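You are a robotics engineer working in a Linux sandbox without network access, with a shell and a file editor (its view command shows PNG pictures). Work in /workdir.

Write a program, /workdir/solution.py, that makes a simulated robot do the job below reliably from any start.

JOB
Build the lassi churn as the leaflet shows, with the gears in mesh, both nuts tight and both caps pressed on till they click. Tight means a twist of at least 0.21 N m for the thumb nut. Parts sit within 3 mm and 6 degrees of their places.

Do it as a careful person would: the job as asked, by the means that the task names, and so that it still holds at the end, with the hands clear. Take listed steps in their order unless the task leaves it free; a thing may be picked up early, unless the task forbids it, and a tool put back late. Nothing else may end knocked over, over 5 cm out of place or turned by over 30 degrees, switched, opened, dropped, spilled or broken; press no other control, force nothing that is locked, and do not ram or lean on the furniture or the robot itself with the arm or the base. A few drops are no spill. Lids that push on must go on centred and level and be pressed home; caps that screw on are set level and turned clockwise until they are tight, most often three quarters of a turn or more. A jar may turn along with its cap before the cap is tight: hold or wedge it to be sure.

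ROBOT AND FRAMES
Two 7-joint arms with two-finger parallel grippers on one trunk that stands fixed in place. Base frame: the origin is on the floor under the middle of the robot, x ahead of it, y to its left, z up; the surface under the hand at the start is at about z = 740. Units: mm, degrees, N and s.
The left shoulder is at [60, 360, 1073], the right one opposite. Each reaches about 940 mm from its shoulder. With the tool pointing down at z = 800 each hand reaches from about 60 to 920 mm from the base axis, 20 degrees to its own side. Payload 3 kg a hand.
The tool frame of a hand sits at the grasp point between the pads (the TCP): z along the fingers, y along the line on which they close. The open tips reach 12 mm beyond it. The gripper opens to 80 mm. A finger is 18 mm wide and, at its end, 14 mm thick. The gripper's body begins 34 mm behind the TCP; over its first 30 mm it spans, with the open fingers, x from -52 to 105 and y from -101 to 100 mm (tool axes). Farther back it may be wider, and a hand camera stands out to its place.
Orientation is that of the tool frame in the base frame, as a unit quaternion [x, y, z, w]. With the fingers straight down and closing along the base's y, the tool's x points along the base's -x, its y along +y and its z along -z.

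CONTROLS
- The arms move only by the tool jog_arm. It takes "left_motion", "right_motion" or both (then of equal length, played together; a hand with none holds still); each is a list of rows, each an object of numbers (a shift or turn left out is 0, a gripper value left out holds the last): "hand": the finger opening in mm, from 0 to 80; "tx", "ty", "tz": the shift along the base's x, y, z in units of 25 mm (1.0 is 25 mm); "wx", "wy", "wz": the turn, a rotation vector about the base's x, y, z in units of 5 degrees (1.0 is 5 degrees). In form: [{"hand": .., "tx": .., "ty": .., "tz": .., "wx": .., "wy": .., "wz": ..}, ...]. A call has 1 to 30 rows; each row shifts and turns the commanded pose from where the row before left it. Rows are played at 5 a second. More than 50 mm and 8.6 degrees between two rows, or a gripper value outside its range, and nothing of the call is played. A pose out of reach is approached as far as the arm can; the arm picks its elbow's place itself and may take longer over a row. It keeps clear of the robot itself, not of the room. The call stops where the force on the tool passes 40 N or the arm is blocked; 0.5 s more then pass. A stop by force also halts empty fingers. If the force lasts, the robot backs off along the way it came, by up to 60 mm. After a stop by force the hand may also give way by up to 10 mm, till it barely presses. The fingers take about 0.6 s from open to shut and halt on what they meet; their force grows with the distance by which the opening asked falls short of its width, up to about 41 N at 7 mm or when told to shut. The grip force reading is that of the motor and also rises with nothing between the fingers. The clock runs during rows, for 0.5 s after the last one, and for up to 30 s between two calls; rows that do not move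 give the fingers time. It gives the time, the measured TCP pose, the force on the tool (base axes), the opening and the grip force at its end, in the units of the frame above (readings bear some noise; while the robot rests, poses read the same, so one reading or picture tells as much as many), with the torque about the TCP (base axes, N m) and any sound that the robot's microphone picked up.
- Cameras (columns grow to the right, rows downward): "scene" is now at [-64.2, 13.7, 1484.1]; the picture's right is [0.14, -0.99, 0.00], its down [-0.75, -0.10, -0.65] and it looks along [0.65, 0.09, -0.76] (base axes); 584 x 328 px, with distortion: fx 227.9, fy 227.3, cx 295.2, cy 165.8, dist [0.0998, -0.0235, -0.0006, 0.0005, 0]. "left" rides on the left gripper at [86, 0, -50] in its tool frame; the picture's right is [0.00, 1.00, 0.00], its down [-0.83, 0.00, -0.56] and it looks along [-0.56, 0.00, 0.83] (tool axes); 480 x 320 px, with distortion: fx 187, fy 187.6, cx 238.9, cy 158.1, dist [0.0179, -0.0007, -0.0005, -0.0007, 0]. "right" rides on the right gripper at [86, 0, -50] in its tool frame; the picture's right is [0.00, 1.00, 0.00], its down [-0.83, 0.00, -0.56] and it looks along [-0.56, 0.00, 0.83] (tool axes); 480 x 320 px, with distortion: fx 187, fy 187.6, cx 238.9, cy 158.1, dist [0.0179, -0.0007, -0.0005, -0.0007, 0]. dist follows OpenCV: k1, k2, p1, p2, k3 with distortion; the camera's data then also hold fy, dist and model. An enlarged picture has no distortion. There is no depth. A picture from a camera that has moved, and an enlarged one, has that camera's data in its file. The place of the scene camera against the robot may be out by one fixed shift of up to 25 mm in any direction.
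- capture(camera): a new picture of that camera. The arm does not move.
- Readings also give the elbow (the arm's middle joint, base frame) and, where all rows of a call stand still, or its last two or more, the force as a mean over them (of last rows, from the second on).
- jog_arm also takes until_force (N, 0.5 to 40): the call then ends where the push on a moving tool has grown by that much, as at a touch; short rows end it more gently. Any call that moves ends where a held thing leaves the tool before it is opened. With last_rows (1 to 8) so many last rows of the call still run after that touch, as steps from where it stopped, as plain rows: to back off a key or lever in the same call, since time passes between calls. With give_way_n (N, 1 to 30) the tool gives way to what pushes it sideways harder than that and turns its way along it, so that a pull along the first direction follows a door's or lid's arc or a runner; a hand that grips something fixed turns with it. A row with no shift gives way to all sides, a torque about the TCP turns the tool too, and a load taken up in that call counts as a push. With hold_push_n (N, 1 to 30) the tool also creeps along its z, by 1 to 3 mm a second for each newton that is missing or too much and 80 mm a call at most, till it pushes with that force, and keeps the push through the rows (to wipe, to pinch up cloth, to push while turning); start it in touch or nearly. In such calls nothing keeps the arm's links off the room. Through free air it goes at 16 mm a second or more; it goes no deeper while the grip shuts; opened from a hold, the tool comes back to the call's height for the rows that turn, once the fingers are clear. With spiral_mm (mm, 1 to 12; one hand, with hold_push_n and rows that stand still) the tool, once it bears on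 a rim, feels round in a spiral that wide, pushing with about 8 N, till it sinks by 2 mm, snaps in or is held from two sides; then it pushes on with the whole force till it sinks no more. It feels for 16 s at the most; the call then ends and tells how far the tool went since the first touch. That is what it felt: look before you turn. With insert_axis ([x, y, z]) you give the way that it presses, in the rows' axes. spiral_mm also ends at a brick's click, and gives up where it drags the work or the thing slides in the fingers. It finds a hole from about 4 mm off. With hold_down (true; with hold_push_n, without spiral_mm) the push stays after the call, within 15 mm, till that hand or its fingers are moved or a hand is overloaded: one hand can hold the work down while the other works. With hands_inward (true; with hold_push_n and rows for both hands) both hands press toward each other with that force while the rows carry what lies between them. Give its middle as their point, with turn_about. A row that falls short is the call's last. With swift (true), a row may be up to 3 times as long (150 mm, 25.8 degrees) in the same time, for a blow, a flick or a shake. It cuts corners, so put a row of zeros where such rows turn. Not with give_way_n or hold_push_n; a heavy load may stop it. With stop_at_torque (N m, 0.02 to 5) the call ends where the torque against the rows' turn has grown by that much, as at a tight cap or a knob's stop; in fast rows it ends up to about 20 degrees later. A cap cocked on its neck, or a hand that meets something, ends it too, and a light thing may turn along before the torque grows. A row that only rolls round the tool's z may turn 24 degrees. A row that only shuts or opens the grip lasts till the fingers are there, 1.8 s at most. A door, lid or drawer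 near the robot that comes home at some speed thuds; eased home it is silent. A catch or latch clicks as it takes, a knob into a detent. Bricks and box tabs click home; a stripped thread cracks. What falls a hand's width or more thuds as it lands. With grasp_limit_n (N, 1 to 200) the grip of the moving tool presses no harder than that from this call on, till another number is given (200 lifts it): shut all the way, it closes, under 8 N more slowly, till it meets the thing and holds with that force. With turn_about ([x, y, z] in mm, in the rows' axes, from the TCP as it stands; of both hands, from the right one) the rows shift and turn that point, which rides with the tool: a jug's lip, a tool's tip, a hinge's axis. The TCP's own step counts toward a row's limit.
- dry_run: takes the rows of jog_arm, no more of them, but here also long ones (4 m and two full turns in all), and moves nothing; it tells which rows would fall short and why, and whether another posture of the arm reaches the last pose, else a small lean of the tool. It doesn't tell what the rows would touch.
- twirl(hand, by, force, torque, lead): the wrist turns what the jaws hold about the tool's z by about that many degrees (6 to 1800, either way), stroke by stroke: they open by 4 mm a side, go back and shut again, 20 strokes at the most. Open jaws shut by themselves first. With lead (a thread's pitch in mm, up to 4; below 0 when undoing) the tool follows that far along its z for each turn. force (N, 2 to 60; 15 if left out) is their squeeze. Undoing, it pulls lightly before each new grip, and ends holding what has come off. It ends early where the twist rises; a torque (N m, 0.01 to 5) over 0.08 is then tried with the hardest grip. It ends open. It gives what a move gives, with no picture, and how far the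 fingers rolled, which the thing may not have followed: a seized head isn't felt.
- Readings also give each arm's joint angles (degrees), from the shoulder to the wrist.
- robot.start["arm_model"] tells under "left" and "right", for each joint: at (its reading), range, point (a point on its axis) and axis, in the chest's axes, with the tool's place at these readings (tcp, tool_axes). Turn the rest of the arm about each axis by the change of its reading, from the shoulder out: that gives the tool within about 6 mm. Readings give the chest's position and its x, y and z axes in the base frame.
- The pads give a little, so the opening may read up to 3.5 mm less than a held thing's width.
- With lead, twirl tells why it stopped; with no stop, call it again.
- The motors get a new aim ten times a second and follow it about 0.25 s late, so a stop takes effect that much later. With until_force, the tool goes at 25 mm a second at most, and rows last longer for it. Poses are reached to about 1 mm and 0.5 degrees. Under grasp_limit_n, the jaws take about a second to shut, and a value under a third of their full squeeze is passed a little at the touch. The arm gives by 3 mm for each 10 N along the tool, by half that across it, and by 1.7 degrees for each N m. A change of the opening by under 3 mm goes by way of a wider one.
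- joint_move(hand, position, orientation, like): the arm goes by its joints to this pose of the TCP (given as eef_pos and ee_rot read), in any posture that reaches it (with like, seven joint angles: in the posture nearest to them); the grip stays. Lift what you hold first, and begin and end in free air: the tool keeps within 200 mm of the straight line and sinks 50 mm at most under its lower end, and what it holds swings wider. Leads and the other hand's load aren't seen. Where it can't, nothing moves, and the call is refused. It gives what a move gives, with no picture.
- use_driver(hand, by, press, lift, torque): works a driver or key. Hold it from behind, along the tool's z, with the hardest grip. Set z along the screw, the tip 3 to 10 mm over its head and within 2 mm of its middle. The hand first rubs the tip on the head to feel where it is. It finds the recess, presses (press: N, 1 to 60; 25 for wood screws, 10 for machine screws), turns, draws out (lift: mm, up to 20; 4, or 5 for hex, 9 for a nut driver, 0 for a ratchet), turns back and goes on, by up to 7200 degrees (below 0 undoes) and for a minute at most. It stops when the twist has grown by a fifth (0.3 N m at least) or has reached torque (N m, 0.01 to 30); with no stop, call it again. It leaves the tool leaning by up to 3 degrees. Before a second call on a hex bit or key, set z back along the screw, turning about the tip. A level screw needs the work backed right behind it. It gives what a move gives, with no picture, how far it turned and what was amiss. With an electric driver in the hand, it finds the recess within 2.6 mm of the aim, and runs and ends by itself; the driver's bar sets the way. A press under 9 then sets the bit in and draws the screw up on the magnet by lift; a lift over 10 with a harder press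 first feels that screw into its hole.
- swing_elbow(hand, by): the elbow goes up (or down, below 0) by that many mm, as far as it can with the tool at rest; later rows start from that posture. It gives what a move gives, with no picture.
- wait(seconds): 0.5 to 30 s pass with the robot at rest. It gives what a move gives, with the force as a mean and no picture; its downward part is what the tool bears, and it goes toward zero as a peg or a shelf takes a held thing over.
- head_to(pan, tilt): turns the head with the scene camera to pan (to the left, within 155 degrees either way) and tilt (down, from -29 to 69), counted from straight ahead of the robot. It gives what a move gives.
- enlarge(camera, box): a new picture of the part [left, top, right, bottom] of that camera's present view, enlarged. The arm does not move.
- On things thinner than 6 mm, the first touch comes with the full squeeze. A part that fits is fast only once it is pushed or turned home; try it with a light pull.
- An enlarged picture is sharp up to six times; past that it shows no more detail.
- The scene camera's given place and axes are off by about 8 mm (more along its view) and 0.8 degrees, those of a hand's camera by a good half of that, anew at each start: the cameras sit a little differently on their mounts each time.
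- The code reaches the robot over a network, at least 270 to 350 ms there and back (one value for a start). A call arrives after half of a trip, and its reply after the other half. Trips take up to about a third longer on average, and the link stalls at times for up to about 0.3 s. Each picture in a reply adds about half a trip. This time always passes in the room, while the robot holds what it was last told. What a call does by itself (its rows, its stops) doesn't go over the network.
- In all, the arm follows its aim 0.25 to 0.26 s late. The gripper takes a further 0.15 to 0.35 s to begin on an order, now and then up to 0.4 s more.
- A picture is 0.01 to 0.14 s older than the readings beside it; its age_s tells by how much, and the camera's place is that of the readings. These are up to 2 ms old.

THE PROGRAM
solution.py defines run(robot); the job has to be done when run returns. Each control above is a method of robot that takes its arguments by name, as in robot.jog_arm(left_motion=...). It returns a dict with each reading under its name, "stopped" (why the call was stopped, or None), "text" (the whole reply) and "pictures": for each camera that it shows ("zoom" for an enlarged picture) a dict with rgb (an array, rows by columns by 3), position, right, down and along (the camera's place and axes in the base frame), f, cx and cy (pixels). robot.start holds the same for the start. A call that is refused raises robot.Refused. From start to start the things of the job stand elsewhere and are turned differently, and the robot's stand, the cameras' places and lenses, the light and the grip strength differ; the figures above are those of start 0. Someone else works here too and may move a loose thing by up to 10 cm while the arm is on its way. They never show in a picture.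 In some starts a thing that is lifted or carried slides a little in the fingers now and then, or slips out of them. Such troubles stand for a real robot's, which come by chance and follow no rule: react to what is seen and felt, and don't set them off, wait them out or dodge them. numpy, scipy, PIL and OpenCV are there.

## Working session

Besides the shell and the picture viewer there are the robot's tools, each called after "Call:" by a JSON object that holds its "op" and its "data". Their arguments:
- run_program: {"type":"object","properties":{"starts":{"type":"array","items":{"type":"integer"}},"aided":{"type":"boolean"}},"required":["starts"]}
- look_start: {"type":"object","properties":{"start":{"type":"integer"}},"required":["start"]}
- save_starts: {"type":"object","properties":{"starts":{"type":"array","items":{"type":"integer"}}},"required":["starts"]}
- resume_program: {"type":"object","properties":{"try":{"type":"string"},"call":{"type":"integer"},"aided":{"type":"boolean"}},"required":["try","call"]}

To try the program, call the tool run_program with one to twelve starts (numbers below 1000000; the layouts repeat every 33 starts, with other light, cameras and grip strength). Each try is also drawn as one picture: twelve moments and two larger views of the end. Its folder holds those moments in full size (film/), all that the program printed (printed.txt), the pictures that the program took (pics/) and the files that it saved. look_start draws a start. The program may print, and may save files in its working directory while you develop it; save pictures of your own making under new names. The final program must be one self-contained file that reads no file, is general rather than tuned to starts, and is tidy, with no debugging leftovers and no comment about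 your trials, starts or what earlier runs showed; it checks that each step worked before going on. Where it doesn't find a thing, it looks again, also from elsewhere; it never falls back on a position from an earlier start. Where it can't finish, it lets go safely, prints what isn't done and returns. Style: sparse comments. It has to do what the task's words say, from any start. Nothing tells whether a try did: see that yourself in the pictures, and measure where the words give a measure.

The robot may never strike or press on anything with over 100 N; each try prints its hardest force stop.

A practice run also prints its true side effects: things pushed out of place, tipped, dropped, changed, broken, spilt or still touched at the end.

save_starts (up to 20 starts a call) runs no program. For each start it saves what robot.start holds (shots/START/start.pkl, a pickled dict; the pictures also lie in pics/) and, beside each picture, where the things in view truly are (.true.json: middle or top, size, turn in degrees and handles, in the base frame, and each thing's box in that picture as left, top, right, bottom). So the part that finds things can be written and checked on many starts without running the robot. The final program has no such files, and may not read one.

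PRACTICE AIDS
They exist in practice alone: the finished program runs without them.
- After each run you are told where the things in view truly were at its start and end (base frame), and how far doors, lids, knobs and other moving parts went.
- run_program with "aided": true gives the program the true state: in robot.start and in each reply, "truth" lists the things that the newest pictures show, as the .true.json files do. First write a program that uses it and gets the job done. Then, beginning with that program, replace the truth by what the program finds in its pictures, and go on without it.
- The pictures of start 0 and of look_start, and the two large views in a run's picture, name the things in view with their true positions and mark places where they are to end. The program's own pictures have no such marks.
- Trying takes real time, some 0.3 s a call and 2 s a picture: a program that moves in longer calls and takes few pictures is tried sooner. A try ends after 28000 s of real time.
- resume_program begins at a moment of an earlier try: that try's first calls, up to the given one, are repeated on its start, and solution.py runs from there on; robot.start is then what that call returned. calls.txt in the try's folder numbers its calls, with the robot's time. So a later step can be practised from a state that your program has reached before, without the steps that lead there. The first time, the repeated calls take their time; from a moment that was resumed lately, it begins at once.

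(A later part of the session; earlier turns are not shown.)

```bash
cd /workdir && sed -n 300,560p src/f_bench.py
```

```text
            arm.move(goal, speed=60)

    def ease(self, arm, slack=30):
        """Brings a wandering elbow back, high over everything and if need be with the upper arm upright."""
        high = shifted(self.above(arm, shifted(arm.aim, -45 * UP)), 45 * UP)
        for goal in (arm.within_reach(high), tool_at(arm.shoulder + [540, 0, 10], 0)):
            if arm.winding() > slack:
                arm.move(self.above(arm, arm.aim), self.above(arm, goal))
                arm.unwind()

    def park(self, *keep):
        for arm in self.arms:
            if arm not in keep and not arm.resting():
                self.cross(arm, arm.rest)

    def travel(self, arm, goal, opening=None):
        self.park(arm)
        self.cross(arm, goal, opening)

    def cross(self, arm, goal, opening=None):
        """Goes up, across and down to the goal."""
        for slack in (70 if arm.load else 30, 0):
            self.ease(arm, slack)
            if arm.move(self.above(arm, arm.aim), self.above(arm, goal), goal, opening=opening):
                note('   at', arm.side, arm.split(goal), 'joints', arm.joints, quiet=True)  #D
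                return
            if "force" in arm.stop:
                break
        raise Trouble(f"the {arm.side} hand did not get to its place")

    # ---- picking

    def effort(self, arm, tool, opening, cloud):
        strain = arm.strain(tool)
        if not np.isfinite(strain) or arm.stretch(shifted(tool, 35 * UP)) > REACH or hand_bottom(tool) < TABLE + 5:
            return np.inf
        room = min(clearance(tool, opening, cloud), arm.forearm_clearance(tool, cloud), hand_bottom(tool) - TABLE + 5)
        return strain + LEAN_COST * lean_of(tool) + max(20 - room, 0) ** 2 / 8 + 100 * (room < 2)

    def seat_chooser(self, part, seats):
        """A function that gives the least effort over the seats for a hand with the part, and that seat."""
        place, floor = part.footing(seats[0]), 13 if part.kind == "bush" else 3
        cloud, cover = self.cloud(place, part), self.cover(place, part, self.shaft)
        cloud = cloud[(length((cloud - place)[:, :2]) > 12) & (cloud[:, 2] > place[2] + floor)]

        def choose(arm, held, width):
            tools = [seat @ inverse(held) for seat in seats]
            efforts = np.array([self.effort(arm, tool, width + 12, cloud) for tool in tools])
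            if "cap" in part.kind:
                efforts += 8 * cover.hides(place + 15 * UP, np.array([carry(tool, MOUNT[:3, 3]) for tool in tools]))
            return efforts.min(), seats[efforts.argmin()]

        return choose

    def choose_grasp(self, part, seats):
        """The best arm and hold, and whether the part should be set down and taken anew on its way."""
        cloud, cover = self.cloud(part.at(z=part.height / 2), part), self.cover(part.at(), part)
        choose, onward = self.seat_chooser(part, seats), {}
        if part.fallen():
            holds, regrasp = part.low_holds(), 150 if part is self.shaft else -1
        else:
            holds, regrasp = part.holds, np.inf if part.staged or part.kind in ("shaft", "bridge") else 28
        detours = {arm: 3 * arm.resting() + max(-arm.sign * part.at()[1], 0) / 25 for arm in self.arms}
        best = 190 + 80 * part.fallen(), None, None, False
        for hold in sorted(holds, key=lambda hold: hold.penalty + LEAN_COST * lean_of(hold.tool)):
            if hold.penalty + LEAN_COST * lean_of(hold.tool) > best[0]:
                break
            tool = part.pose @ hold.tool
            for arm in self.arms:
                effort = self.effort(arm, tool, hold.opening, cloud) + hold.penalty + detours[arm]
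                if effort > min(best[0], 140):
                    continue
                effort += 30 * cover.hides(carry(tool, MOUNT[:3, 3]) + 35 * UP, part.at(z=part.height / 2)[None])[0]
                key = arm, hold.family
                if key not in onward:
                    askew = lean_of(hold.tool) > (1 if part.kind == "nut" else 20)
                    onward[key] = choose(arm, hold.held, hold.width)[0] + 30 * askew
                option = effort + min(onward[key], regrasp), arm, hold, onward[key] > regrasp
                best = min(best, option, key=lambda option: option[0])
        if best[1] is None:
            part.pose = None
            raise Trouble(f"no hand can get at the {part.kind}")
        note('grasp', part.kind, best[1].side, best[1].split(part.pose @ best[2].tool), best[2].width, best[2].opening, best[2].family, 'STAGE' * int(best[3]), round(best[0], 1))  #D
        return best[1:]

    def sight(self, arm, part, sweep, turns=(0,)):
        """Measures a part that rests on the table; true if it is where it was thought to be."""
        in_holder = part is self.shaft and not part.fallen()
        shape, guess = (FLANGE + HOLDER, self.holder) if in_holder else (part.shape, part.pose)
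        view = arm.look(carry(guess, shape.cloud), sweep + 4)
        spread = [20, 20, 0.3, 0, 0, 3 if part.fallen() else 999 * (part.kind in KEYED)]
        T, support = locate([view], shape, guess, spread, (sweep, sweep, 0), spins((0,) if part.fallen() else turns),
                            cover=self.cover(part.at(), part))
        if support < SURE - 0.08 * (part is self.shaft) - 0.06 * part.fallen():
            return False
        part.pose = T
        if in_holder:
            self.holder = T
            return self.sight_shaft(arm) is not None
        return True

    def sight_mark(self, arm, mark, guess):
        """The place of a pin's top or a hollow's mouth, or None."""
        owner = self.part(mark.owner)
        if owner is self.shaft:
            return self.sight_shaft(arm)
        view = arm.look(guess + mark.shape.cloud, 12)
        T, support = locate([view], mark.shape, pose(guess), [8, 8, 0.3, 0, 0, 0], (8, 8, 0),
                            cover=self.cover(guess, owner), step=0.5)
        return T[:3, 3] if support > SURE else None

    def sight_shaft(self, arm):
        """Measures the lean and turn of the shaft, which stands loosely on its foot; gives its top or None."""
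        shaft, shape, pivot = self.shaft, MARKS["shaft"].shape, self.shaft.at(z=10)
        guess = pose(pivot + (shaft.height - 10) * UP)
        view = arm.look(carry(guess, shape.cloud), 14)
        turns = [turn_of(turn((*lean, 0)) @ turn((0, 0, yaw))) for lean in [(0, 0), *circle(2.8, 6)] for yaw in range(0, 60, 10)]
        T, support = locate([view], shape, guess, [2, 2, 0.3, 4, 4, 999], (4, 4, 0), turns, pose(pivot),
                            self.cover(pivot, shaft), step=0.5)
        if support < SURE:
            return None
        shaft.pose = pose(pivot, swing(UP, unit(T[:3, 3] - pivot))) @ upright(-10 * UP, yaw_of(T))
        return T[:3, 3]

    def find(self, part, seats):
        """Goes over the part and makes sure of it, searching the table anew if it is not there."""
        for _ in range(3):
            if part.pose is None:
                self.search()
            arm, hold, _ = self.choose_grasp(part, seats)
            tool = part.pose @ hold.tool
            aside = -50 * np.sign(arm.twist(tool))
            for view in (tool, pose(tool[:3, 3], turn((0, 0, aside)) @ tool[:3, :3])):
                self.travel(arm, arm.within_reach(shifted(self.aloft(arm, view), 15 * UP)), 80)
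                if self.sight(arm, part, 12, KEYED.get(part.kind, (0,))):
                    return
            part.pose = None
        raise Loss(f"the {part.kind} is not to be found")

    def fetch(self, part, seats):
        """The arm that holds the part, once it is picked up in a way that suits one of the seats."""
        for _ in range(8):
            for arm in self.arms:
                if arm.load:
                    return arm
            self.find(part, seats)
            arm, hold, regrasp = self.choose_grasp(part, seats)
            self.pick(arm, part, hold)
            if regrasp:
                self.set_down(arm)
        raise Loss(f"the {part.kind} will not stand upright")

    def pick(self, arm, part, hold):
        self.travel(arm, shifted(part.pose @ hold.tool, 35 * UP), hold.opening)
        if not self.sight(arm, part, 4):
            raise Trouble(f"the {part.kind} is no longer where it was")
        tool = part.pose @ hold.tool
        arm.move(shifted(tool, 31 * UP), tool, speed=25, until_force=8)
        if arm.pose[2, 3] > tool[2, 3] + 3:
            raise Trouble(f"the fingers met something on their way to the {part.kind}")
        arm.grip(0)
        note('gripped', part.kind, arm.opening, arm.force)  #D
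        if not max(hold.width - 3.5, 1.4) < arm.opening < hold.width + 1.8:
            arm.grip(hold.opening)
            raise Trouble(f"the {part.kind} is not between the fingers")
        arm.load, arm.held, arm.width, part.home = part, hold.held, hold.width, tool @ hold.held
        self.inspect(arm)
        arm.move(shifted(arm.aim, 26 * UP), speed=50)

    def inspect(self, arm):
        """Measures how the held part sits in the fingers, searching wider if it has slid."""
        part, fits = arm.load, []
        shape = part.shape + FLANGE.blank() if part is self.shaft else part.shape
        wide = grid((0,), (0, -3, 3, -6, 6, *range(10, 31, 5), *range(-30, -9, 5)), (0, -3, 3) if part.kind in KEYED else (0,))
        for sweep, tilts, doubt in ((3, [(0, 0, 0)], 0), (10, wide, 0.1)):
            view = arm.look([carry(arm.aim @ pose(rotation=tilt) @ arm.held, part.shape.cloud) for tilt in tilts], sweep + 3)
            T, support = locate([view], shape, view.tool @ arm.held, [sweep, 0.5, sweep, sweep / 4, 3 + np.max(tilts), 3],
                                (sweep, 0, sweep), tilts, view.tool, self.cover(part.at(), part))
            fits.append((support - doubt, support, inverse(view.tool) @ T))
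            if support > SURE + 0.08:
                break
        _, support, held = max(fits, key=lambda fit: fit[0])
        change = held @ inverse(arm.held)  #D
        note('held', part.kind, change[:3, 3], turn_of(change), round(support, 2), arm.opening)  #D
        if support < SURE - 0.05:
            raise Hitch(f"the {part.kind} does not show in the fingers as it should")
        arm.held, part.pose = held, arm.aim @ held

    def lower(self, arm, goal, speed):
        """Lowers the held part along its axis to a pose, or until it touches; true if it got there."""
        start, end = (slid_to(goal, z) @ inverse(arm.held) for z in (arm.load.at()[2], goal[2, 3] - 2.5))
        arm.move(start, end, speed=speed, until_force=3.5 + speed / 10)
        note('lowered', arm.load.kind, round(goal[2, 3] - TABLE), (arm.pose - end)[:3, 3] - 2.5 * UP, arm.force, bool(arm.stop))  #D
        return arm.pose[2, 3] < end[2, 3] + 4.5

    def feed(self, arm, goal, trials, speed=10):
        """Lowers the held part, trying small shifts or turns of the goal where it is held up; gives the one that went."""
        for count, trial in enumerate([np.eye(4)] + trials):
            if self.lower(arm, goal @ trial, 8 if count else speed):
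                return goal @ trial
            arm.move(shifted(arm.aim, 4 * UP), speed=25)
            if count % 5 == 1:
                self.inspect(arm)
        raise Hitch(f"the {arm.load.kind} does not go into its place")

    def release(self, arm):
        arm.load = None
        arm.grip(arm.width + 12)
        arm.move(arm.within_reach(shifted(arm.aim, 45 * UP)), speed=100)

    def free_spots(self, part):
        """Places for a part in the middle of the table, those with the most room around them first."""
        places = grid(range(440, 721, 20), range(-280, 401, 20), (TABLE,))
        places = places[self.vacant(places[:, :2], part.look.spread + 25, part)
                        & (length(places - self.holder[:3, 3]) > part.span / 2 + 40)]
        cloud = np.concatenate([other.cloud()[::5] for other in self.others(part)])
        gaps = length(places[:, None, :2] - cloud[:, :2])
        room = np.minimum(gaps[:, cloud[:, 2] > TABLE + 45].min(1), 160) + np.minimum(gaps.min(1), 70)
        return places[np.argsort(0.1 * length(places - self.base.at()) - room)]

    def choose_spot(self, arm):
        """Where the held part can be left: on a free spot, or else where it was taken from."""
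        part = arm.load
        stance, best = part.righted(arm.held), (120, part.home)
        places = [*self.free_spots(part)[:90:4], part.footing(part.home)]
        if part is self.shaft and tilt_of(part.home) < 45:
            stance, places = np.eye(4), [self.holder[:3, 3]]
        for place in places:
            yaws = (0,) if part.kind == "bridge" else range(0, 360, 15)
            spots = [upright(place, yaw_of(part.home) + yaw) @ stance for yaw in yaws]
            spots = [T for T in spots if self.vacant(carry(T, part.shape.cloud)[:, :2], 6, part).all()]
            if spots:
                best = min(best, self.seat_chooser(part, spots)(arm, arm.held, arm.width), key=lambda option: option[0])
            if best[0] < 8 + 1.5 * LEAN_COST * lean_of(stance @ inverse(arm.held)):
                break
        note('set down', part.kind, best[1][:3, 3], round(tilt_of(best[1])), arm.split(best[1] @ inverse(arm.held)), round(best[0], 1))  #D
        return best[1]

    def set_down(self, arm):
        """Leaves the held part on the table, and sees how it settles if it could not be stood upright."""
        part, spot = arm.load, self.choose_spot(arm)
        self.travel(arm, arm.within_reach(shifted(spot, 35 * UP) @ inverse(arm.held)))
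        if tilt_of(spot) < 4:
            with suppress(Hitch):
                self.inspect(arm)
        with suppress(Hitch):
            self.feed(arm, spot, shifts(2) if part is self.shaft and tilt_of(spot) < 4 else [], 20)
        self.release(arm)
        part.pose, part.staged = spot, True
        if tilt_of(spot) < 4:
            part.pose = upright(part.footing(spot), yaw_of(spot))
        else:
            self.identify(part, part.footing(spot))
```

```bash
cd /workdir && cat src/g_job.py; cat dev/debug.py; cat tools/build.py; cat tools/mock.py tools/mock2.py; cat tools/mockall
```

```text
# ---------------------------------------------------------------- the steps of the leaflet

PITCH, TORQUE, PAST_SHOULDER = 1.25, 0.3, 162
SLIDERS = ("wheel", "spacer", "lid")
HOLLOWS = {"lid": "rim", "bush": "hole"}
WIGGLES = {"wheel": (8, -8, 16, -16, 24, -24, 30), "pinion": (12, -12, 24, -24, 6, -6, 18, -18, 30),
           "crank": (3, -3, 6, -6, 9, -9)}


class Churn(Bench):
    def seats(self, part):
        """The poses in which the hand may leave the part; one that slides down the shaft is left higher up."""
        line = yaw_of(self.base.pose)
        yaws = line + np.arange(0, 360, 180 if part.kind == "bridge" else 12)
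        if part.kind in ("wheel", "pinion"):
            yaws = yaw_of(self.shaft.pose) + np.arange(0, 360, 60)
        if part.kind == "crank":
            yaws = [line - wrap(yaw_of(self.part("pinion").pose) - line, 36) * 10 / 24]
        level = MARKS["shaft"].level - PALM - GRIPS[part.kind][1] + 2 if part.kind in SLIDERS else part.level
        return [upright(self.base.at(part.offset, z=level), yaw) for yaw in yaws]

    def vantage(self, arm, tool, points, cover, tried):
        """A pose aloft, turned like the tool, from which the camera sees the points past the fingers and their load."""
        tool = self.aloft(arm, tool)
        camera, own = tool @ arm.mount, fingers(round(arm.opening)).placed(tool)
        if arm.load:
            own += arm.load.shape.blank().placed(tool @ arm.held)
        options = []
        for shift in grid(range(-240, 241, 15), range(-240, 241, 15), (0,)):
            ray = camera[:3, 3] + shift - points.mean(0)
            slant = np.degrees(np.arctan2(length(ray[:2]), ray[2]))
            stale = any(length(tool[:3, 3] + shift - T[:3, 3]) < 40 for T in tried)
            options.append((abs(slant - 16) / 6 + length(shift) / 60 + 9 * stale, shift))
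        halo = np.concatenate([points + (*step, 0) for step in circle(8, 4)])
        best = np.inf, arm.within_reach(tool)
        for cost, shift in sorted(options, key=lambda option: option[0])[:300]:
            if cost < best[0] and np.isfinite(arm.strain(shifted(tool, shift))):
                local = carry(inverse(camera), halo - shift)
                lost = (abs(local[:, :2]) > local[:, 2:] * [1.2, 0.8]).any(1) | own.hides(camera[:3, 3], halo - shift)
                cost += 15 * lost.mean() + 15 * cover.hides(camera[:3, 3] + shift, points).mean()
                best = min(best, (cost, shifted(tool, shift)), key=lambda option: option[0])
        note('   vantage', round(best[0], 1), (best[1] - tool)[:2, 3], quiet=True)  #D
        return best[1]

    def seek_mark(self, arm, tool, name, offset):
        """Measures a mark of the churn with the hand that will use it, from several places if need be."""
        mark, tried = MARKS[name], []
        for attempt in range(4):
            if attempt == 2:
                self.find_churn(arm, 105, range(-30, 31, 5))
            guess = self.base.at(offset, z=mark.level)
            cover = self.cover(guess, self.part(mark.owner), arm.load)
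            tried.append(self.vantage(arm, tool, guess + mark.shape.above(-6).cloud[::3], cover, tried))
            if length((tried[-1] - arm.aim)[:3, 3]) > 3:
                self.travel(arm, tried[-1])
            found = self.sight_mark(arm, mark, guess)
            if found is not None:
                return found
        raise Trouble(f"the {name} is not to be seen")

    def find_churn(self, arm, sweep, turns):
        """Measures anew where the churn stands as a whole."""
        built, back = [part for part in self.parts if part.fitted], inverse(self.base.pose)
        shape = sum((part.shape.placed(back @ part.pose) for part in built if part.look.spread > 45), Shape())
        corners = carry(self.base.pose, grid((-ROD_SPAN, 0, ROD_SPAN), (-50, 50), (60,)))
        self.travel(arm, arm.within_reach(shifted(self.vantage(arm, arm.aim, corners, Shape(), []), (50 + sweep) * UP)))
        view = arm.look(corners, sweep + 20)
        T, support = locate([view], shape, self.base.pose, [99, 99, 0, 0, 0, 99], (sweep, sweep, 0),
                            spins(turns), cover=self.cover(arm.aim[:3, 3], *built), step=1 + sweep / 50)
        if support > SURE:
            for part in built:
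                part.pose = T @ back @ part.pose

    def line_up(self, arm, part):
        """Holds the part just over what takes it; gives its pose where it enters and the place where it ends."""
        _, seat = self.seat_chooser(part, self.seats(part))(arm, arm.held, arm.width)
        tool = seat @ inverse(arm.held)
        name = {"pot": "ring", "shaft": "socket", "bridge": "rod"}.get(part.kind) or PINS[abs(part.offset)]
        tops = [self.seek_mark(arm, tool, name, offset)
                for offset in ((-ROD_SPAN, ROD_SPAN) if part.kind == "bridge" else (part.offset,))]
        top = end = np.mean(tops, 0)
        if part.kind in HOLLOWS:
            end = self.seek_mark(arm, tool, HOLLOWS[part.kind], 0)
        elif part.kind in SLIDERS:
            end = self.shaft.at()
        self.inspect(arm)
        effort, seat = self.seat_chooser(part, self.seats(part))(arm, arm.held, arm.width)
        if effort > 100:
            self.set_down(arm)
            raise Trouble(f"the {part.kind} sits too far askew in the fingers")
        yaw = yaw_of(seat)
        if part.kind == "bridge":
            yaw += wrap(bearing(tops[1] - tops[0]) - yaw, 180)
        entry = pose(top, swing(UP, self.shaft.pose[:3, 2] if part.kind in SLIDERS else UP) @ turn((0, 0, yaw)))
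        hover = entry @ pose({"pot": 22, "shaft": 22, "bridge": 35}.get(part.kind, 11) * UP) @ inverse(arm.held)
        if not arm.move(self.above(arm, hover), hover, speed=100):
            raise Trouble(f"the {part.kind} did not get over its place")
        self.inspect(arm)
        return entry, end

    def lowest(self, arm, part, goal):
        """The height to which the hand can lead a part before the palm meets the top of the shaft."""
        tip = np.c_[goal[:2, 3] + circle(4, 4), np.full(4, TABLE + MARKS["shaft"].level)]
        height = goal[2, 3]
        while height > TABLE + part.level and clearance(at_height(goal, height) @ inverse(arm.held), 80, tip) > 5:
            height -= 1
        return max(height, TABLE + part.level)

    def fit(self, part):
        arm = self.fetch(part, self.seats(part))
        goal, end = self.line_up(arm, part)
        try:
            goal = self.lead(arm, part, goal, end)
        except Slip:
            if part.kind == "nut" or "cap" in part.kind:
                raise
        if part.kind == "nut":
            part.fitted = True
            return
        self.release(arm)
        part.pose = at_height(goal, TABLE + part.level)
        self.confirm(arm, part)

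    def lead(self, arm, part, goal, end):
        """Takes the part from where it enters as far down as the hand goes with it; gives the pose that it has there."""
        floor = TABLE + part.level
        goal = self.feed(arm, slid_to(goal, max(goal[2, 3] - 5, floor)), shifts(2.5 if part.height > 80 else 1.3))
        if part.kind in (*WIGGLES, *SLIDERS, *HOLLOWS):
            trials = [upright((0, 0, 0), yaw) for yaw in WIGGLES.get(part.kind, ())] + shifts(1)
            goal = self.feed(arm, slid_to(goal, TABLE + PAST_SHOULDER), trials[:13])
        if part.kind in (*SLIDERS, *HOLLOWS):
            goal = upright((*end[:2], goal[2, 3]), yaw_of(goal))
        if part.kind in SLIDERS:
            goal = self.feed(arm, at_height(goal, self.lowest(arm, part, goal)), shifts(1), 20)
        elif "cap" in part.kind:
            self.press(arm, part)
        elif part.kind != "nut" and goal[2, 3] > floor + 1:
            goal = self.feed(arm, at_height(goal, floor), shifts(1), 25)
        return goal

    def press(self, arm, cap):
        for _ in range(8):
            if "snap" in arm.heard:
                arm.move(shifted(arm.aim, -2 * UP), shifted(arm.aim, 0.3 * max(arm.force[2], 0) * UP), speed=10)
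                return
            arm.move(shifted(arm.aim, -2.5 * UP), speed=10, until_force=25)
            note('push', arm.pose[2, 3], arm.force, arm.heard)  #D
            if arm.force[2] > 28 and "snap" not in arm.heard:
                break
        raise Trouble(f"the {cap.kind} did not click")

    def confirm(self, arm, part):
        """Makes sure by eye that the part sits at its height, with more views where the first leaves doubt."""
        views = []
        for side in (0, 45, -90):
            if side:
                self.travel(arm, self.above(arm, shifted(arm.aim, side * arm.aim[:3, 1] - 25 * arm.aim[:3, 0])), 80)
            if part is self.shaft:
                part.fitted = self.sight_shaft(arm) is not None
            else:
                views.append(arm.look(part.cloud(), 8))
                T, support = locate(views, part.shape, part.pose, [3, 3, 6, 2, 2, 20 * (part.kind in KEYED)], (4, 4, 6),
                                    cover=self.cover(part.at(), part))
                if support > SURE - 0.05 and abs(T[2, 3] - part.pose[2, 3]) < 3.5:
                    part.pose, part.fitted = at_height(T, part.pose[2, 3]), True
            if part.fitted:
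                return
        part.pose = T if views and support > SURE else None
        raise Trouble(f"the {part.kind} does not sit in its place")

    def tighten(self, nut):
        arm = next(arm for arm in self.arms if not arm.resting())
        height = GRIPS["nut"][1]
        for _ in range(7):
            if not arm.load or lean_of(arm.aim) > 1.5 or length(arm.held[:3, 3] - height * UP) > 1.8:
                arm.load = None
                arm.grip(44)
                self.sight_nut(arm, nut)
                arm.move(tool_at(nut.at(z=height), arm.split(arm.aim)[5]), speed=25)
            arm.load, start = None, arm.aim
            to_go = max(nut.at()[2] - TABLE - nut.level, 0) / PITCH * 360
            arm.work("twirl", by=float(min(to_go + 540, 1080)), force=30.0, lead=PITCH, torque=TORQUE)
            note('twirl', arm.stop, arm.split(arm.pose), arm.force, arm.opening, arm.joints)  #D
            nut.pose = shifted(nut.pose, (arm.aim - start)[:3, 3])
            if "torque asked for" in arm.stop:
                self.sight_nut(arm, nut)
                if nut.at()[2] < TABLE + nut.level + 2.2:
                    self.rise(arm)
                    self.find_churn(arm, 10, range(-6, 7, 2))
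                    return
                arm.work("twirl", by=-180.0, lead=-PITCH)
        raise Trouble("a nut does not come tight")

    def sight_nut(self, arm, nut):
        view = arm.look(nut.cloud(), 8)
        T, support = locate([view], nut.shape, nut.pose, [3, 3, 4, 0.5, 0.5, 0], (6, 6, 6), cover=self.cover(nut.at(), nut))
        if support < SURE:
            raise Trouble("a nut is not on its rod")
        nut.pose = upright(T[:3, 3])

    def persist(self, step, *values):
        """Does a step, beginning it anew from a safe height whenever it goes wrong."""
        for attempt in range(5):
            try:
                return step(*values)
            except Trouble as trouble:
                note('TROUBLE', trouble)  #D
                if attempt == 4 or isinstance(trouble, Loss):
                    raise
            with suppress(Trouble):
                self.withdraw(let_go=attempt % 2)

    def withdraw(self, let_go):
        for arm in self.arms:
            self.rise(arm)
            if arm.load and let_go:
                self.set_down(arm)

    def build(self):
        self.prepare()
        for part in self.parts[1:]:
            if part.fitted: continue  #D
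            checkpoint(self)  #D
            self.persist(self.fit, part)
            if part.kind == "nut":
                self.persist(self.tighten, part)
            if part.kind == "bridge" and abs(wrap(yaw_of(part.pose) - yaw_of(self.base.pose))) > 90:
                self.base.pose = self.base.pose @ upright((0, 0, 0), 180)
            self.done += 1

    def prepare(self):
        if restore(self): return  #D
        self.calibrate_on_pads()
        for arm in self.arms[::-1]:
            self.persist(self.calibrate_on_base, arm)
        self.base.fitted = True


def run(robot):
    churn = Churn(robot)
    try:
        churn.build()
        print("The churn is built.")
    except (Trouble, robot.Refused) as trouble:
        print(f"Stopped because {trouble}. Not done:", ", ".join(part.kind for part in churn.parts[churn.done:]))
        with suppress(Trouble, robot.Refused):
            churn.withdraw(let_go=True)
    with suppress(Trouble, robot.Refused):
        churn.park()


# ---- debug layer
import pickle as _pk, sys as _sys, traceback as _tb, base64 as _b64, zlib as _zl
np.set_printoptions(precision=1, suppress=True, linewidth=220)
_L = dict(views=[], fits=[], notes=[], calls=0, clock=0, cps=[], replies=[])
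_N = {'churn base':'base','churn pot':'pot','churn shaft':'shaft','paddle wheel':'wheel','paddle spacer':'spacer','pot lid':'lid','pillar':'pillar','bridge':'bridge','shaft bush':'bush','axle collar':'collar','small gear':'pinion','crank gear':'crank','thumb nut':'nut','shaft cap':'blue cap','axle cap':'red cap'}
def note(*a, quiet=False):
    _L['notes'].append(('. ' if quiet else '') + f"[{_L['calls']} {_L['clock']:.0f}s] " + ' '.join(str(x) for x in a))
def log_view(arm, view, reply):
    view.id = len(_L['views']); view.truth = reply.get('truth')
    _L['views'].append(dict(pic={k: v for k, v in reply['pictures']['zoom'].items() if k != 'rgb'}, mount=arm.mount, opening=arm.opening,
                            side=arm.side, aim=arm.aim, call=_L['calls'], truth=view.truth))
_locate = locate
def locate(views, shape, guess, spread, sweep=(0, 0, 0), turns=((0, 0, 0),), frame=None, cover=None, step=1.0):
    T, s = _locate(views, shape, guess, spread, sweep, turns, frame, cover, step)
    f = _sys._getframe(1); kind = getattr(f.f_locals.get('part') or f.f_locals.get('nut') or f.f_locals.get('shaft'), 'kind', '') or ''.join(k for k, m in MARKS.items() if m is f.f_locals.get('mark')); tag = f.f_code.co_name + ' ' + kind
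    _L['fits'].append(dict(tag=tag, views=[v.id for v in views], edges=shape.edges.astype(np.float32), solids=shape.solids, guess=guess, T=T, s=s,
                           cover=cover.solids if cover else [], args=(spread, sweep, list(turns), frame), step=step))
    tr = [(t['centre'], t['foot_top_z'], t['yaw'], t['tilt']) for t in views[-1].truth or [] if _N.get(t['name']) == (kind or 'base') and np.hypot(*(np.array(t['centre'][:2]) - T[:2, 3])) < 30]
    note(f"  fit{len(_L['fits'])-1}", tag, T[:3, 3], round(yaw_of(T), 1), 'tilt', round(tilt_of(T), 1), 'd', (T - guess)[:3, 3], round(s, 2), *tr)
    return T, s
def _state(b):
    simple = lambda o: {k: v for k, v in vars(o).items() if k not in ('reply', 'pad_views', 'parts', 'arms', 'holds') and isinstance(v, (np.ndarray, list, tuple, bool, int, float, type(None), dict, set))}
    return dict(bench=simple(b), parts=[simple(p) for p in b.parts], arms=[dict(simple(a), load=b.parts.index(a.load) if a.load else None) for a in b.arms])
def checkpoint(b):
    _L['cps'].append((_L['calls'], _pk.dumps(_state(b)))); note('=== checkpoint', [p.kind for p in b.parts if not p.fitted][:1])
def restore(b):
    _B.append(b)
    if not _RESUME: return False
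    _L['calls'], s = _pk.loads(_zl.decompress(_b64.b64decode(_RESUME))); s = _pk.loads(s)
    vars(b).update(s['bench'])
    for p, d in zip(b.parts, s['parts']): vars(p).update({k: d[k] for k in d if k not in ('width', 'grip_height', 'height')})
    for a, d in zip(b.arms, s['arms']): vars(a).update(d); a.load = None if d['load'] is None else b.parts[d['load']]
    return True
_B, _SEEN = [], {}
def _watch(r):
    loads = [a.load.kind for b in _B for a in b.arms if a.load]
    for t in r.get('truth') or []:
        if 'centre' not in t: continue
        k, c = _N.get(t['name'], t['name']), np.array(t['centre']); old = _SEEN.setdefault(k, [])
        i = min(range(len(old)), key=lambda i: length(old[i] - c), default=None)
        if i is None or length(old[i] - c) > 20 and len(old) < (2 if k in ('wheel', 'nut', 'pillar') else 1): old.append(c); continue
        if length(old[i] - c) > 5 and k not in loads and (c[2] < 775 or length((c - _SEEN.get('base', [c * 0])[0])[:2]) > 125 or k == 'base'): note('MOVED', k, old[i], c, t['yaw'], t['tilt'])
        old[i] = c
class _Robot:
    def __init__(self, r): self._r, self.start, self.Refused = r, r.start, r.Refused
    def __getattr__(self, name):
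        def call(**kw):
            _L['calls'] += 1
            r = getattr(self._r, name)(**kw)
            _L['clock'] = r.get('clock', _L['clock'])
            _L['replies'].append((_L['calls'], name, {k: v for k, v in kw.items() if 'motion' not in k}, {k: v for k, v in r.items() if k not in ('pictures', 'truth')}))
            _watch(r)
            extra = {k: v for k, v in r.items() if k not in ('stopped', 'text', 'clock', 'truth', 'pictures', 'stops so far') and not k.startswith(('left', 'right', 'chest', 'head', 'stopped in row'))}
            if extra and name != 'enlarge': note('   reply', name, extra)
            return r
        return call
_run = run
def run(robot):
    try: _run(_Robot(robot))
    except Exception: note(_tb.format_exc()); print(_tb.format_exc()[-100:])
    finally:
        open('notes.txt', 'w').write('\n'.join(_L['notes']) + '\n'); _pk.dump(_L, open('log.pkl', 'wb'))
"""build.py [final | dev [rundir call]] [+extra.py]"""
import sys,glob,pickle,zlib,base64
args=[a for a in sys.argv[1:] if a[0]!='+']; extra=[a[1:] for a in sys.argv[1:] if a[0]=='+']
src=''.join(open(f).read() for f in sorted(glob.glob('/workdir/src/*.py')))
if args[:1]==['final']: src=''.join(l for l in src.splitlines(True) if not l.rstrip().endswith('#D'))
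else:
    res=''
    if len(args)>2:
        cp=[c for c in pickle.load(open(args[1]+'/log.pkl','rb'))['cps'] if c[0]==int(args[2])][-1]
        res=base64.b64encode(zlib.compress(pickle.dumps(cp))).decode()
    src+=''.join('\n'+open(f).read() for f in extra)+open('/workdir/dev/debug.py').read()+f'_RESUME={res!r}\n'
compile(src,'solution.py','exec'); open('/workdir/solution.py','w').write(src); print(src.count('\n'),'lines')
"""mock.py starts... : kinematic dry run with clearance report"""
exec(open('/workdir/tools/common.py').read())
np.set_printoptions(precision=0)
LAY=pickle.load(open('/workdir/view/layouts.pkl','rb')); V='-v' in sys.argv
def note(*a,quiet=False):
    if V or a[0] in('TROUBLE','set down') or a[0]=='grasp' and a[-1]>35 and sys._getframe(2).f_code.co_name=='fetch' or a[0]=='   vantage' and a[1]>7: print(' ',*a,CUR[0] if a[0]!='grasp' else '')
def log_view(*a): pass
CUR=['']
def checkpoint(b): CUR[0]=[p.kind for p in b.parts if not p.fitted][0]
def restore(b): return True
def locate(views,shape,guess,*a,**k):
    f=sys._getframe(1); p=f.f_locals.get('part')
    if f.f_code.co_name=='sight' and p.kind in KEYED: guess=upright(guess[:3,3],p.true_yaw)
    v=views[-1]; tr=Trace(v,shape,inverse(v.camera)@guess,(v.fingers+(k.get('cover') or (a[4] if len(a)>4 else None) or Shape())).placed(inverse(guess)))
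    if tr.weight.sum()<13: print('  few edges',f.f_code.co_name,CUR[0],round(tr.weight.sum()))
    return guess,.9
def survey(s,*a): raise SystemError
Churn.survey=survey
class R:
    class Refused(Exception): pass
    def __init__(s,n):
        s.start=pickle.load(open(f'/workdir/shots/{n}/start.pkl','rb')); s.st=dict(s.start); s.t=70; s.worst={}; s.calls=0
    def get(s,side): return pose(s.st[side+'_eef_pos'],Rotation.from_quat(s.st[side+'_ee_rot']).as_matrix())
    def put(s,arm,T):
        s.st[arm.side+'_eef_pos']=T[:3,3]; s.st[arm.side+'_ee_rot']=Rotation.from_matrix(T[:3,:3]).as_quat(); s.st[arm.side+'_joint angles']=[0]*6+[arm.sign*arm.twist(T)-45]
    def bad(s,key,v): s.worst[CUR[0],key]=min(s.worst.get((CUR[0],key),99),round(float(v)))
    def jog_arm(s,**k):
        s.st.pop('heard',None); s.st['stopped']=None; s.calls+=1
        for arm in s.b.arms:
            rows=k.get(arm.side+'_motion',[]); T=s.get(arm.side); s.t+=.2*len(rows)+(1.2 if rows else 0)
            for r in rows:
                d=25*np.array([r['tx'],r['ty'],r['tz']]); w=5*np.array([r['wx'],r['wy'],r['wz']]); assert length(d)<50 and length(w)<8.6,(d,w)
                T=pose(T[:3,3]+d,turn(w)@T[:3,:3])
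                if 'hand' in r:
                    f=sys._getframe(3); s.st[arm.side+'_opening']=r['hand'] or f.f_locals['hold'].width
                if arm.stretch(T)>715: s.bad('stretch',715-arm.stretch(T))
                if arm.stretch(T)<225: s.bad('fold',arm.stretch(T)-225)
                if abs(arm.twist(T))>155: s.bad('twist',155-abs(arm.twist(T)))
                cur=[p for p in s.b.parts if not p.fitted][:1]
                cl=s.b.cloud(T[:3,3],arm.load,*cur); cl=cl[length((cl-T[:3,3])[:,:2])>(0 if length(d)>25 else 34)]
                c=clearance(T,s.st[arm.side+'_opening'],cl)
                if c<7: s.bad('hand',c)
                c=arm.forearm_clearance(T,cl)
                if c<10: s.bad('arm',c)
                if arm.load and length(d)>8 and (len(cl:=cl[length((cl-s.b.base.at())[:,:2])>150])):
                    c=length(cl[:,None]-carry(T@arm.held,arm.load.shape.cloud[::9])).min()
                    if c<12: s.bad('load',c)
            s.put(arm,T)
        if k.get('until_force',0)>20: s.st['heard']='snap'
        return dict(s.st)
    def twirl(s,hand,**k):
        arm=s.b.arms[hand=='right']; s.put(arm,at_height(s.get(hand),TABLE+148+15.5)); s.t+=170
        return dict(s.st,stopped='the twist at the wrist rose to the torque asked for')
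    def enlarge(s,camera,box):
        C=s.get(camera)@MOUNT; z=480/(box[2]-box[0]); s.t+=.55; s.calls+=1
        return dict(s.st,pictures=dict(zoom=dict(rgb=np.zeros((320,480,3),np.uint8),f=187.3*z,cx=(239-box[0])*z,cy=(158-box[1])*z,position=C[:3,3],right=C[:3,0],down=C[:3,1],along=C[:3,2])))
for n in [int(a) for a in sys.argv[1:] if a[0]!='-']:
    t=time.time(); r=R(n); b=r.b=Churn(r); P,b.leaflets=LAY[n]; print('start',n)
    for p,(T,y) in zip(b.parts,P): p.pose,p.true_yaw=T,y
    b.holder=b.shaft.pose; b.base.fitted=True; b.done=1; CUR[0]='init'
    move_both(b.arms,[a.rest for a in b.arms]); r.worst={}
    try: b.build(); b.park()
    except (Trouble,SystemError) as e: print('  FAILED',e)
    print('  time',round(r.t),'calls',r.calls,'cpu',round(time.time()-t),' '.join(f'{k[0]}/{k[1]}:{v}' for k,v in r.worst.items()))
"""mock.py starts... : kinematic dry run with clearance report"""
exec(open('/workdir/tools/common.py').read())
np.set_printoptions(precision=0)
LAY=pickle.load(open('/workdir/view/layouts.pkl','rb')); V='-v' in sys.argv
def note(*a,quiet=False):
    if V or a[0] in('TROUBLE','set down') or a[0]=='grasp' and a[-1]>35 and sys._getframe(2).f_code.co_name=='fetch' or a[0]=='   vantage' and a[1]>7: print(' ',*a,CUR[0] if a[0]!='grasp' else '')
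def log_view(*a): pass
CUR=['']
def checkpoint(b): CUR[0]=[p.kind for p in b.parts if not p.fitted][0]
def restore(b): return True
def locate(views,shape,guess,*a,**k):
    f=sys._getframe(1); p=f.f_locals.get('part')
    if f.f_code.co_name=='sight' and p.kind in KEYED: guess=upright(guess[:3,3],p.true_yaw)
    v=views[-1]; tr=Trace(v,shape,inverse(v.camera)@guess,(v.fingers+(k.get('cover') or (a[4] if len(a)>4 else None) or Shape())).placed(inverse(guess)))
    if tr.weight.sum()<13: print('  few edges',f.f_code.co_name,CUR[0],round(tr.weight.sum()))
    return guess,.9
def survey(s,*a): raise SystemError
Churn.survey=survey
class R:
    class Refused(Exception): pass
    def __init__(s,n):
        s.start=pickle.load(open(f'/workdir/shots/{n}/start.pkl','rb')); s.st=dict(s.start); s.t=70; s.worst={}; s.calls=0
    def get(s,side): return pose(s.st[side+'_eef_pos'],Rotation.from_quat(s.st[side+'_ee_rot']).as_matrix())
    def put(s,arm,T):
        s.st[arm.side+'_eef_pos']=T[:3,3]; s.st[arm.side+'_ee_rot']=Rotation.from_matrix(T[:3,:3]).as_quat(); s.st[arm.side+'_joint angles']=[0]*6+[arm.sign*arm.twist(T)-45]
    def bad(s,key,v): s.worst[CUR[0],key]=min(s.worst.get((CUR[0],key),99),round(float(v)))
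    def jog_arm(s,**k):
        s.st.pop('heard',None); s.st['stopped']=None; s.calls+=1
        for arm in s.b.arms:
            rows=k.get(arm.side+'_motion',[]); T=s.get(arm.side); s.t+=.2*len(rows)+(1.2 if rows else 0)
            for r in rows:
                d=25*np.array([r['tx'],r['ty'],r['tz']]); w=5*np.array([r['wx'],r['wy'],r['wz']]); assert length(d)<50 and length(w)<8.6,(d,w)
                T=pose(T[:3,3]+d,turn(w)@T[:3,:3])
                if 'hand' in r:
                    f=sys._getframe(3); s.st[arm.side+'_opening']=r['hand'] or f.f_locals['hold'].width
                if arm.stretch(T)>715: s.bad('stretch',715-arm.stretch(T))
                if arm.stretch(T)<225: s.bad('fold',arm.stretch(T)-225)
                if abs(arm.twist(T))>155: s.bad('twist',155-abs(arm.twist(T)))
                cur=[p for p in s.b.parts if not p.fitted][:1]
                cl=s.b.cloud(T[:3,3],arm.load,*cur); cl=cl[length((cl-T[:3,3])[:,:2])>(0 if length(d)>25 else 34)]
                c=clearance(T,s.st[arm.side+'_opening'],cl)
                if c<7: s.bad('hand',c)
                c=arm.forearm_clearance(T,cl)
                if c<10: s.bad('arm',c)
                if arm.load and length(d)>8 and (len(cl:=cl[length((cl-s.b.base.at())[:,:2])>150])):
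                    c=length(cl[:,None]-carry(T@arm.held,arm.load.shape.cloud[::9])).min()
                    if c<12: s.bad('load',c)
            s.put(arm,T)
        if k.get('until_force',0)>20: s.st['heard']='snap'
        return dict(s.st)
    def twirl(s,hand,**k):
        arm=s.b.arms[hand=='right']; s.put(arm,at_height(s.get(hand),TABLE+148+15.5)); s.t+=170
        return dict(s.st,stopped='the twist at the wrist rose to the torque asked for')
    def enlarge(s,camera,box):
        C=s.get(camera)@MOUNT; z=480/(box[2]-box[0]); s.t+=.55; s.calls+=1
        return dict(s.st,pictures=dict(zoom=dict(rgb=np.zeros((320,480,3),np.uint8),f=187.3*z,cx=(239-box[0])*z,cy=(158-box[1])*z,position=C[:3,3],right=C[:3,0],down=C[:3,1],along=C[:3,2])))

OUT=[]
def note(*a,quiet=False):
    if V: print(' ',*a)
    if a[0]=='grasp' and sys._getframe(2).f_code.co_name=='fetch':
        h=sys._getframe(1).f_locals['best'][2]; T=sys._getframe(1).f_locals['part'].pose@h.tool
        OUT.append(f"g{-np.degrees(np.arcsin(T[2,0])):.0f}{'e'*(h.width!=WAISTS[a[1]][0] and h.width<20 and a[1] in('nut','bush','spacer','blue cap','pinion'))}({a[-1]:.0f})")
    if a[0]=='set down': OUT.append(f"s{a[3]}({a[-1]:.0f})")
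    if a[0]=='TROUBLE': OUT.append(str(a[1])[:12])
def lay(part,tilt,yaw,spot):
    T=upright((0,0,0),yaw)@pose(rotation=(tilt,0,0)); return shifted(T,np.r_[spot[:2],TABLE]-part.footing(T))
def identify(s,part,spot):
    t=tilt_of(part.pose); t=0 if t<55 else min(STANCES[part.kind],key=lambda x:abs(x-t)+30*(part.kind=='pinion' and x==90)); part.pose=lay(part,t,bearing(part.pose[:3,2])+90,spot); part.true_yaw=yaw_of(part.pose); return True
Churn.identify=identify
_l=locate
def locate(views,shape,guess,*a,**k): return guess,.9
for n in [int(a) for a in sys.argv[1:] if a[0]!='-']:
  rng=np.random.default_rng(n)
  for kind in STANCES:
    if kind in('red cap','collar'): continue
    t=time.time(); r=R(n); b=r.b=Churn(r); P,b.leaflets=LAY[n]; OUT.clear(); part=b.part(kind)
    for p,(T,y) in zip(b.parts,P): p.pose=T
    b.holder=b.shaft.pose
    for p in b.parts[:b.parts.index(part)]:
        p.fitted=True; p.pose=upright(b.base.at(p.offset,z=p.level),yaw_of(b.base.pose))
    home=part.at(); tilt=rng.choice(STANCES[kind][-2:] if kind!='shaft' else (92,))
    while True:
        part.pose=lay(part,tilt,rng.uniform(0,360),home+rng.normal(0,50,3))
        if b.vacant(part.cloud()[:,:2],0,part).all() and length((part.cloud()-b.holder[:3,3])[:,:2]).min()>25: break
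    p0=part.footing(part.pose)[:2]; CUR[0]=kind; move_both(b.arms,[a.rest for a in b.arms]); r.worst={}
    try: b.fit(part)
    except (Trouble,SystemError) as e: OUT.append('FAILED '+str(e))
    print(n,kind,tilt,p0,*OUT,'cpu',round(time.time()-t),' '.join(f'{k[1]}:{v}' for k,v in r.worst.items() if v<4))
#!/bin/bash
cd /workdir; export OMP_NUM_THREADS=1; python3 tools/mock.py 0 1 2 3 4 5 6 7 > /tmp/m1 2>&1 & python3 tools/mock.py 8 9 10 11 12 13 14 18 > /tmp/m2 2>&1; wait; cat /tmp/m1 /tmp/m2 | sed 's/  */ /g' | cut -c1-200
```

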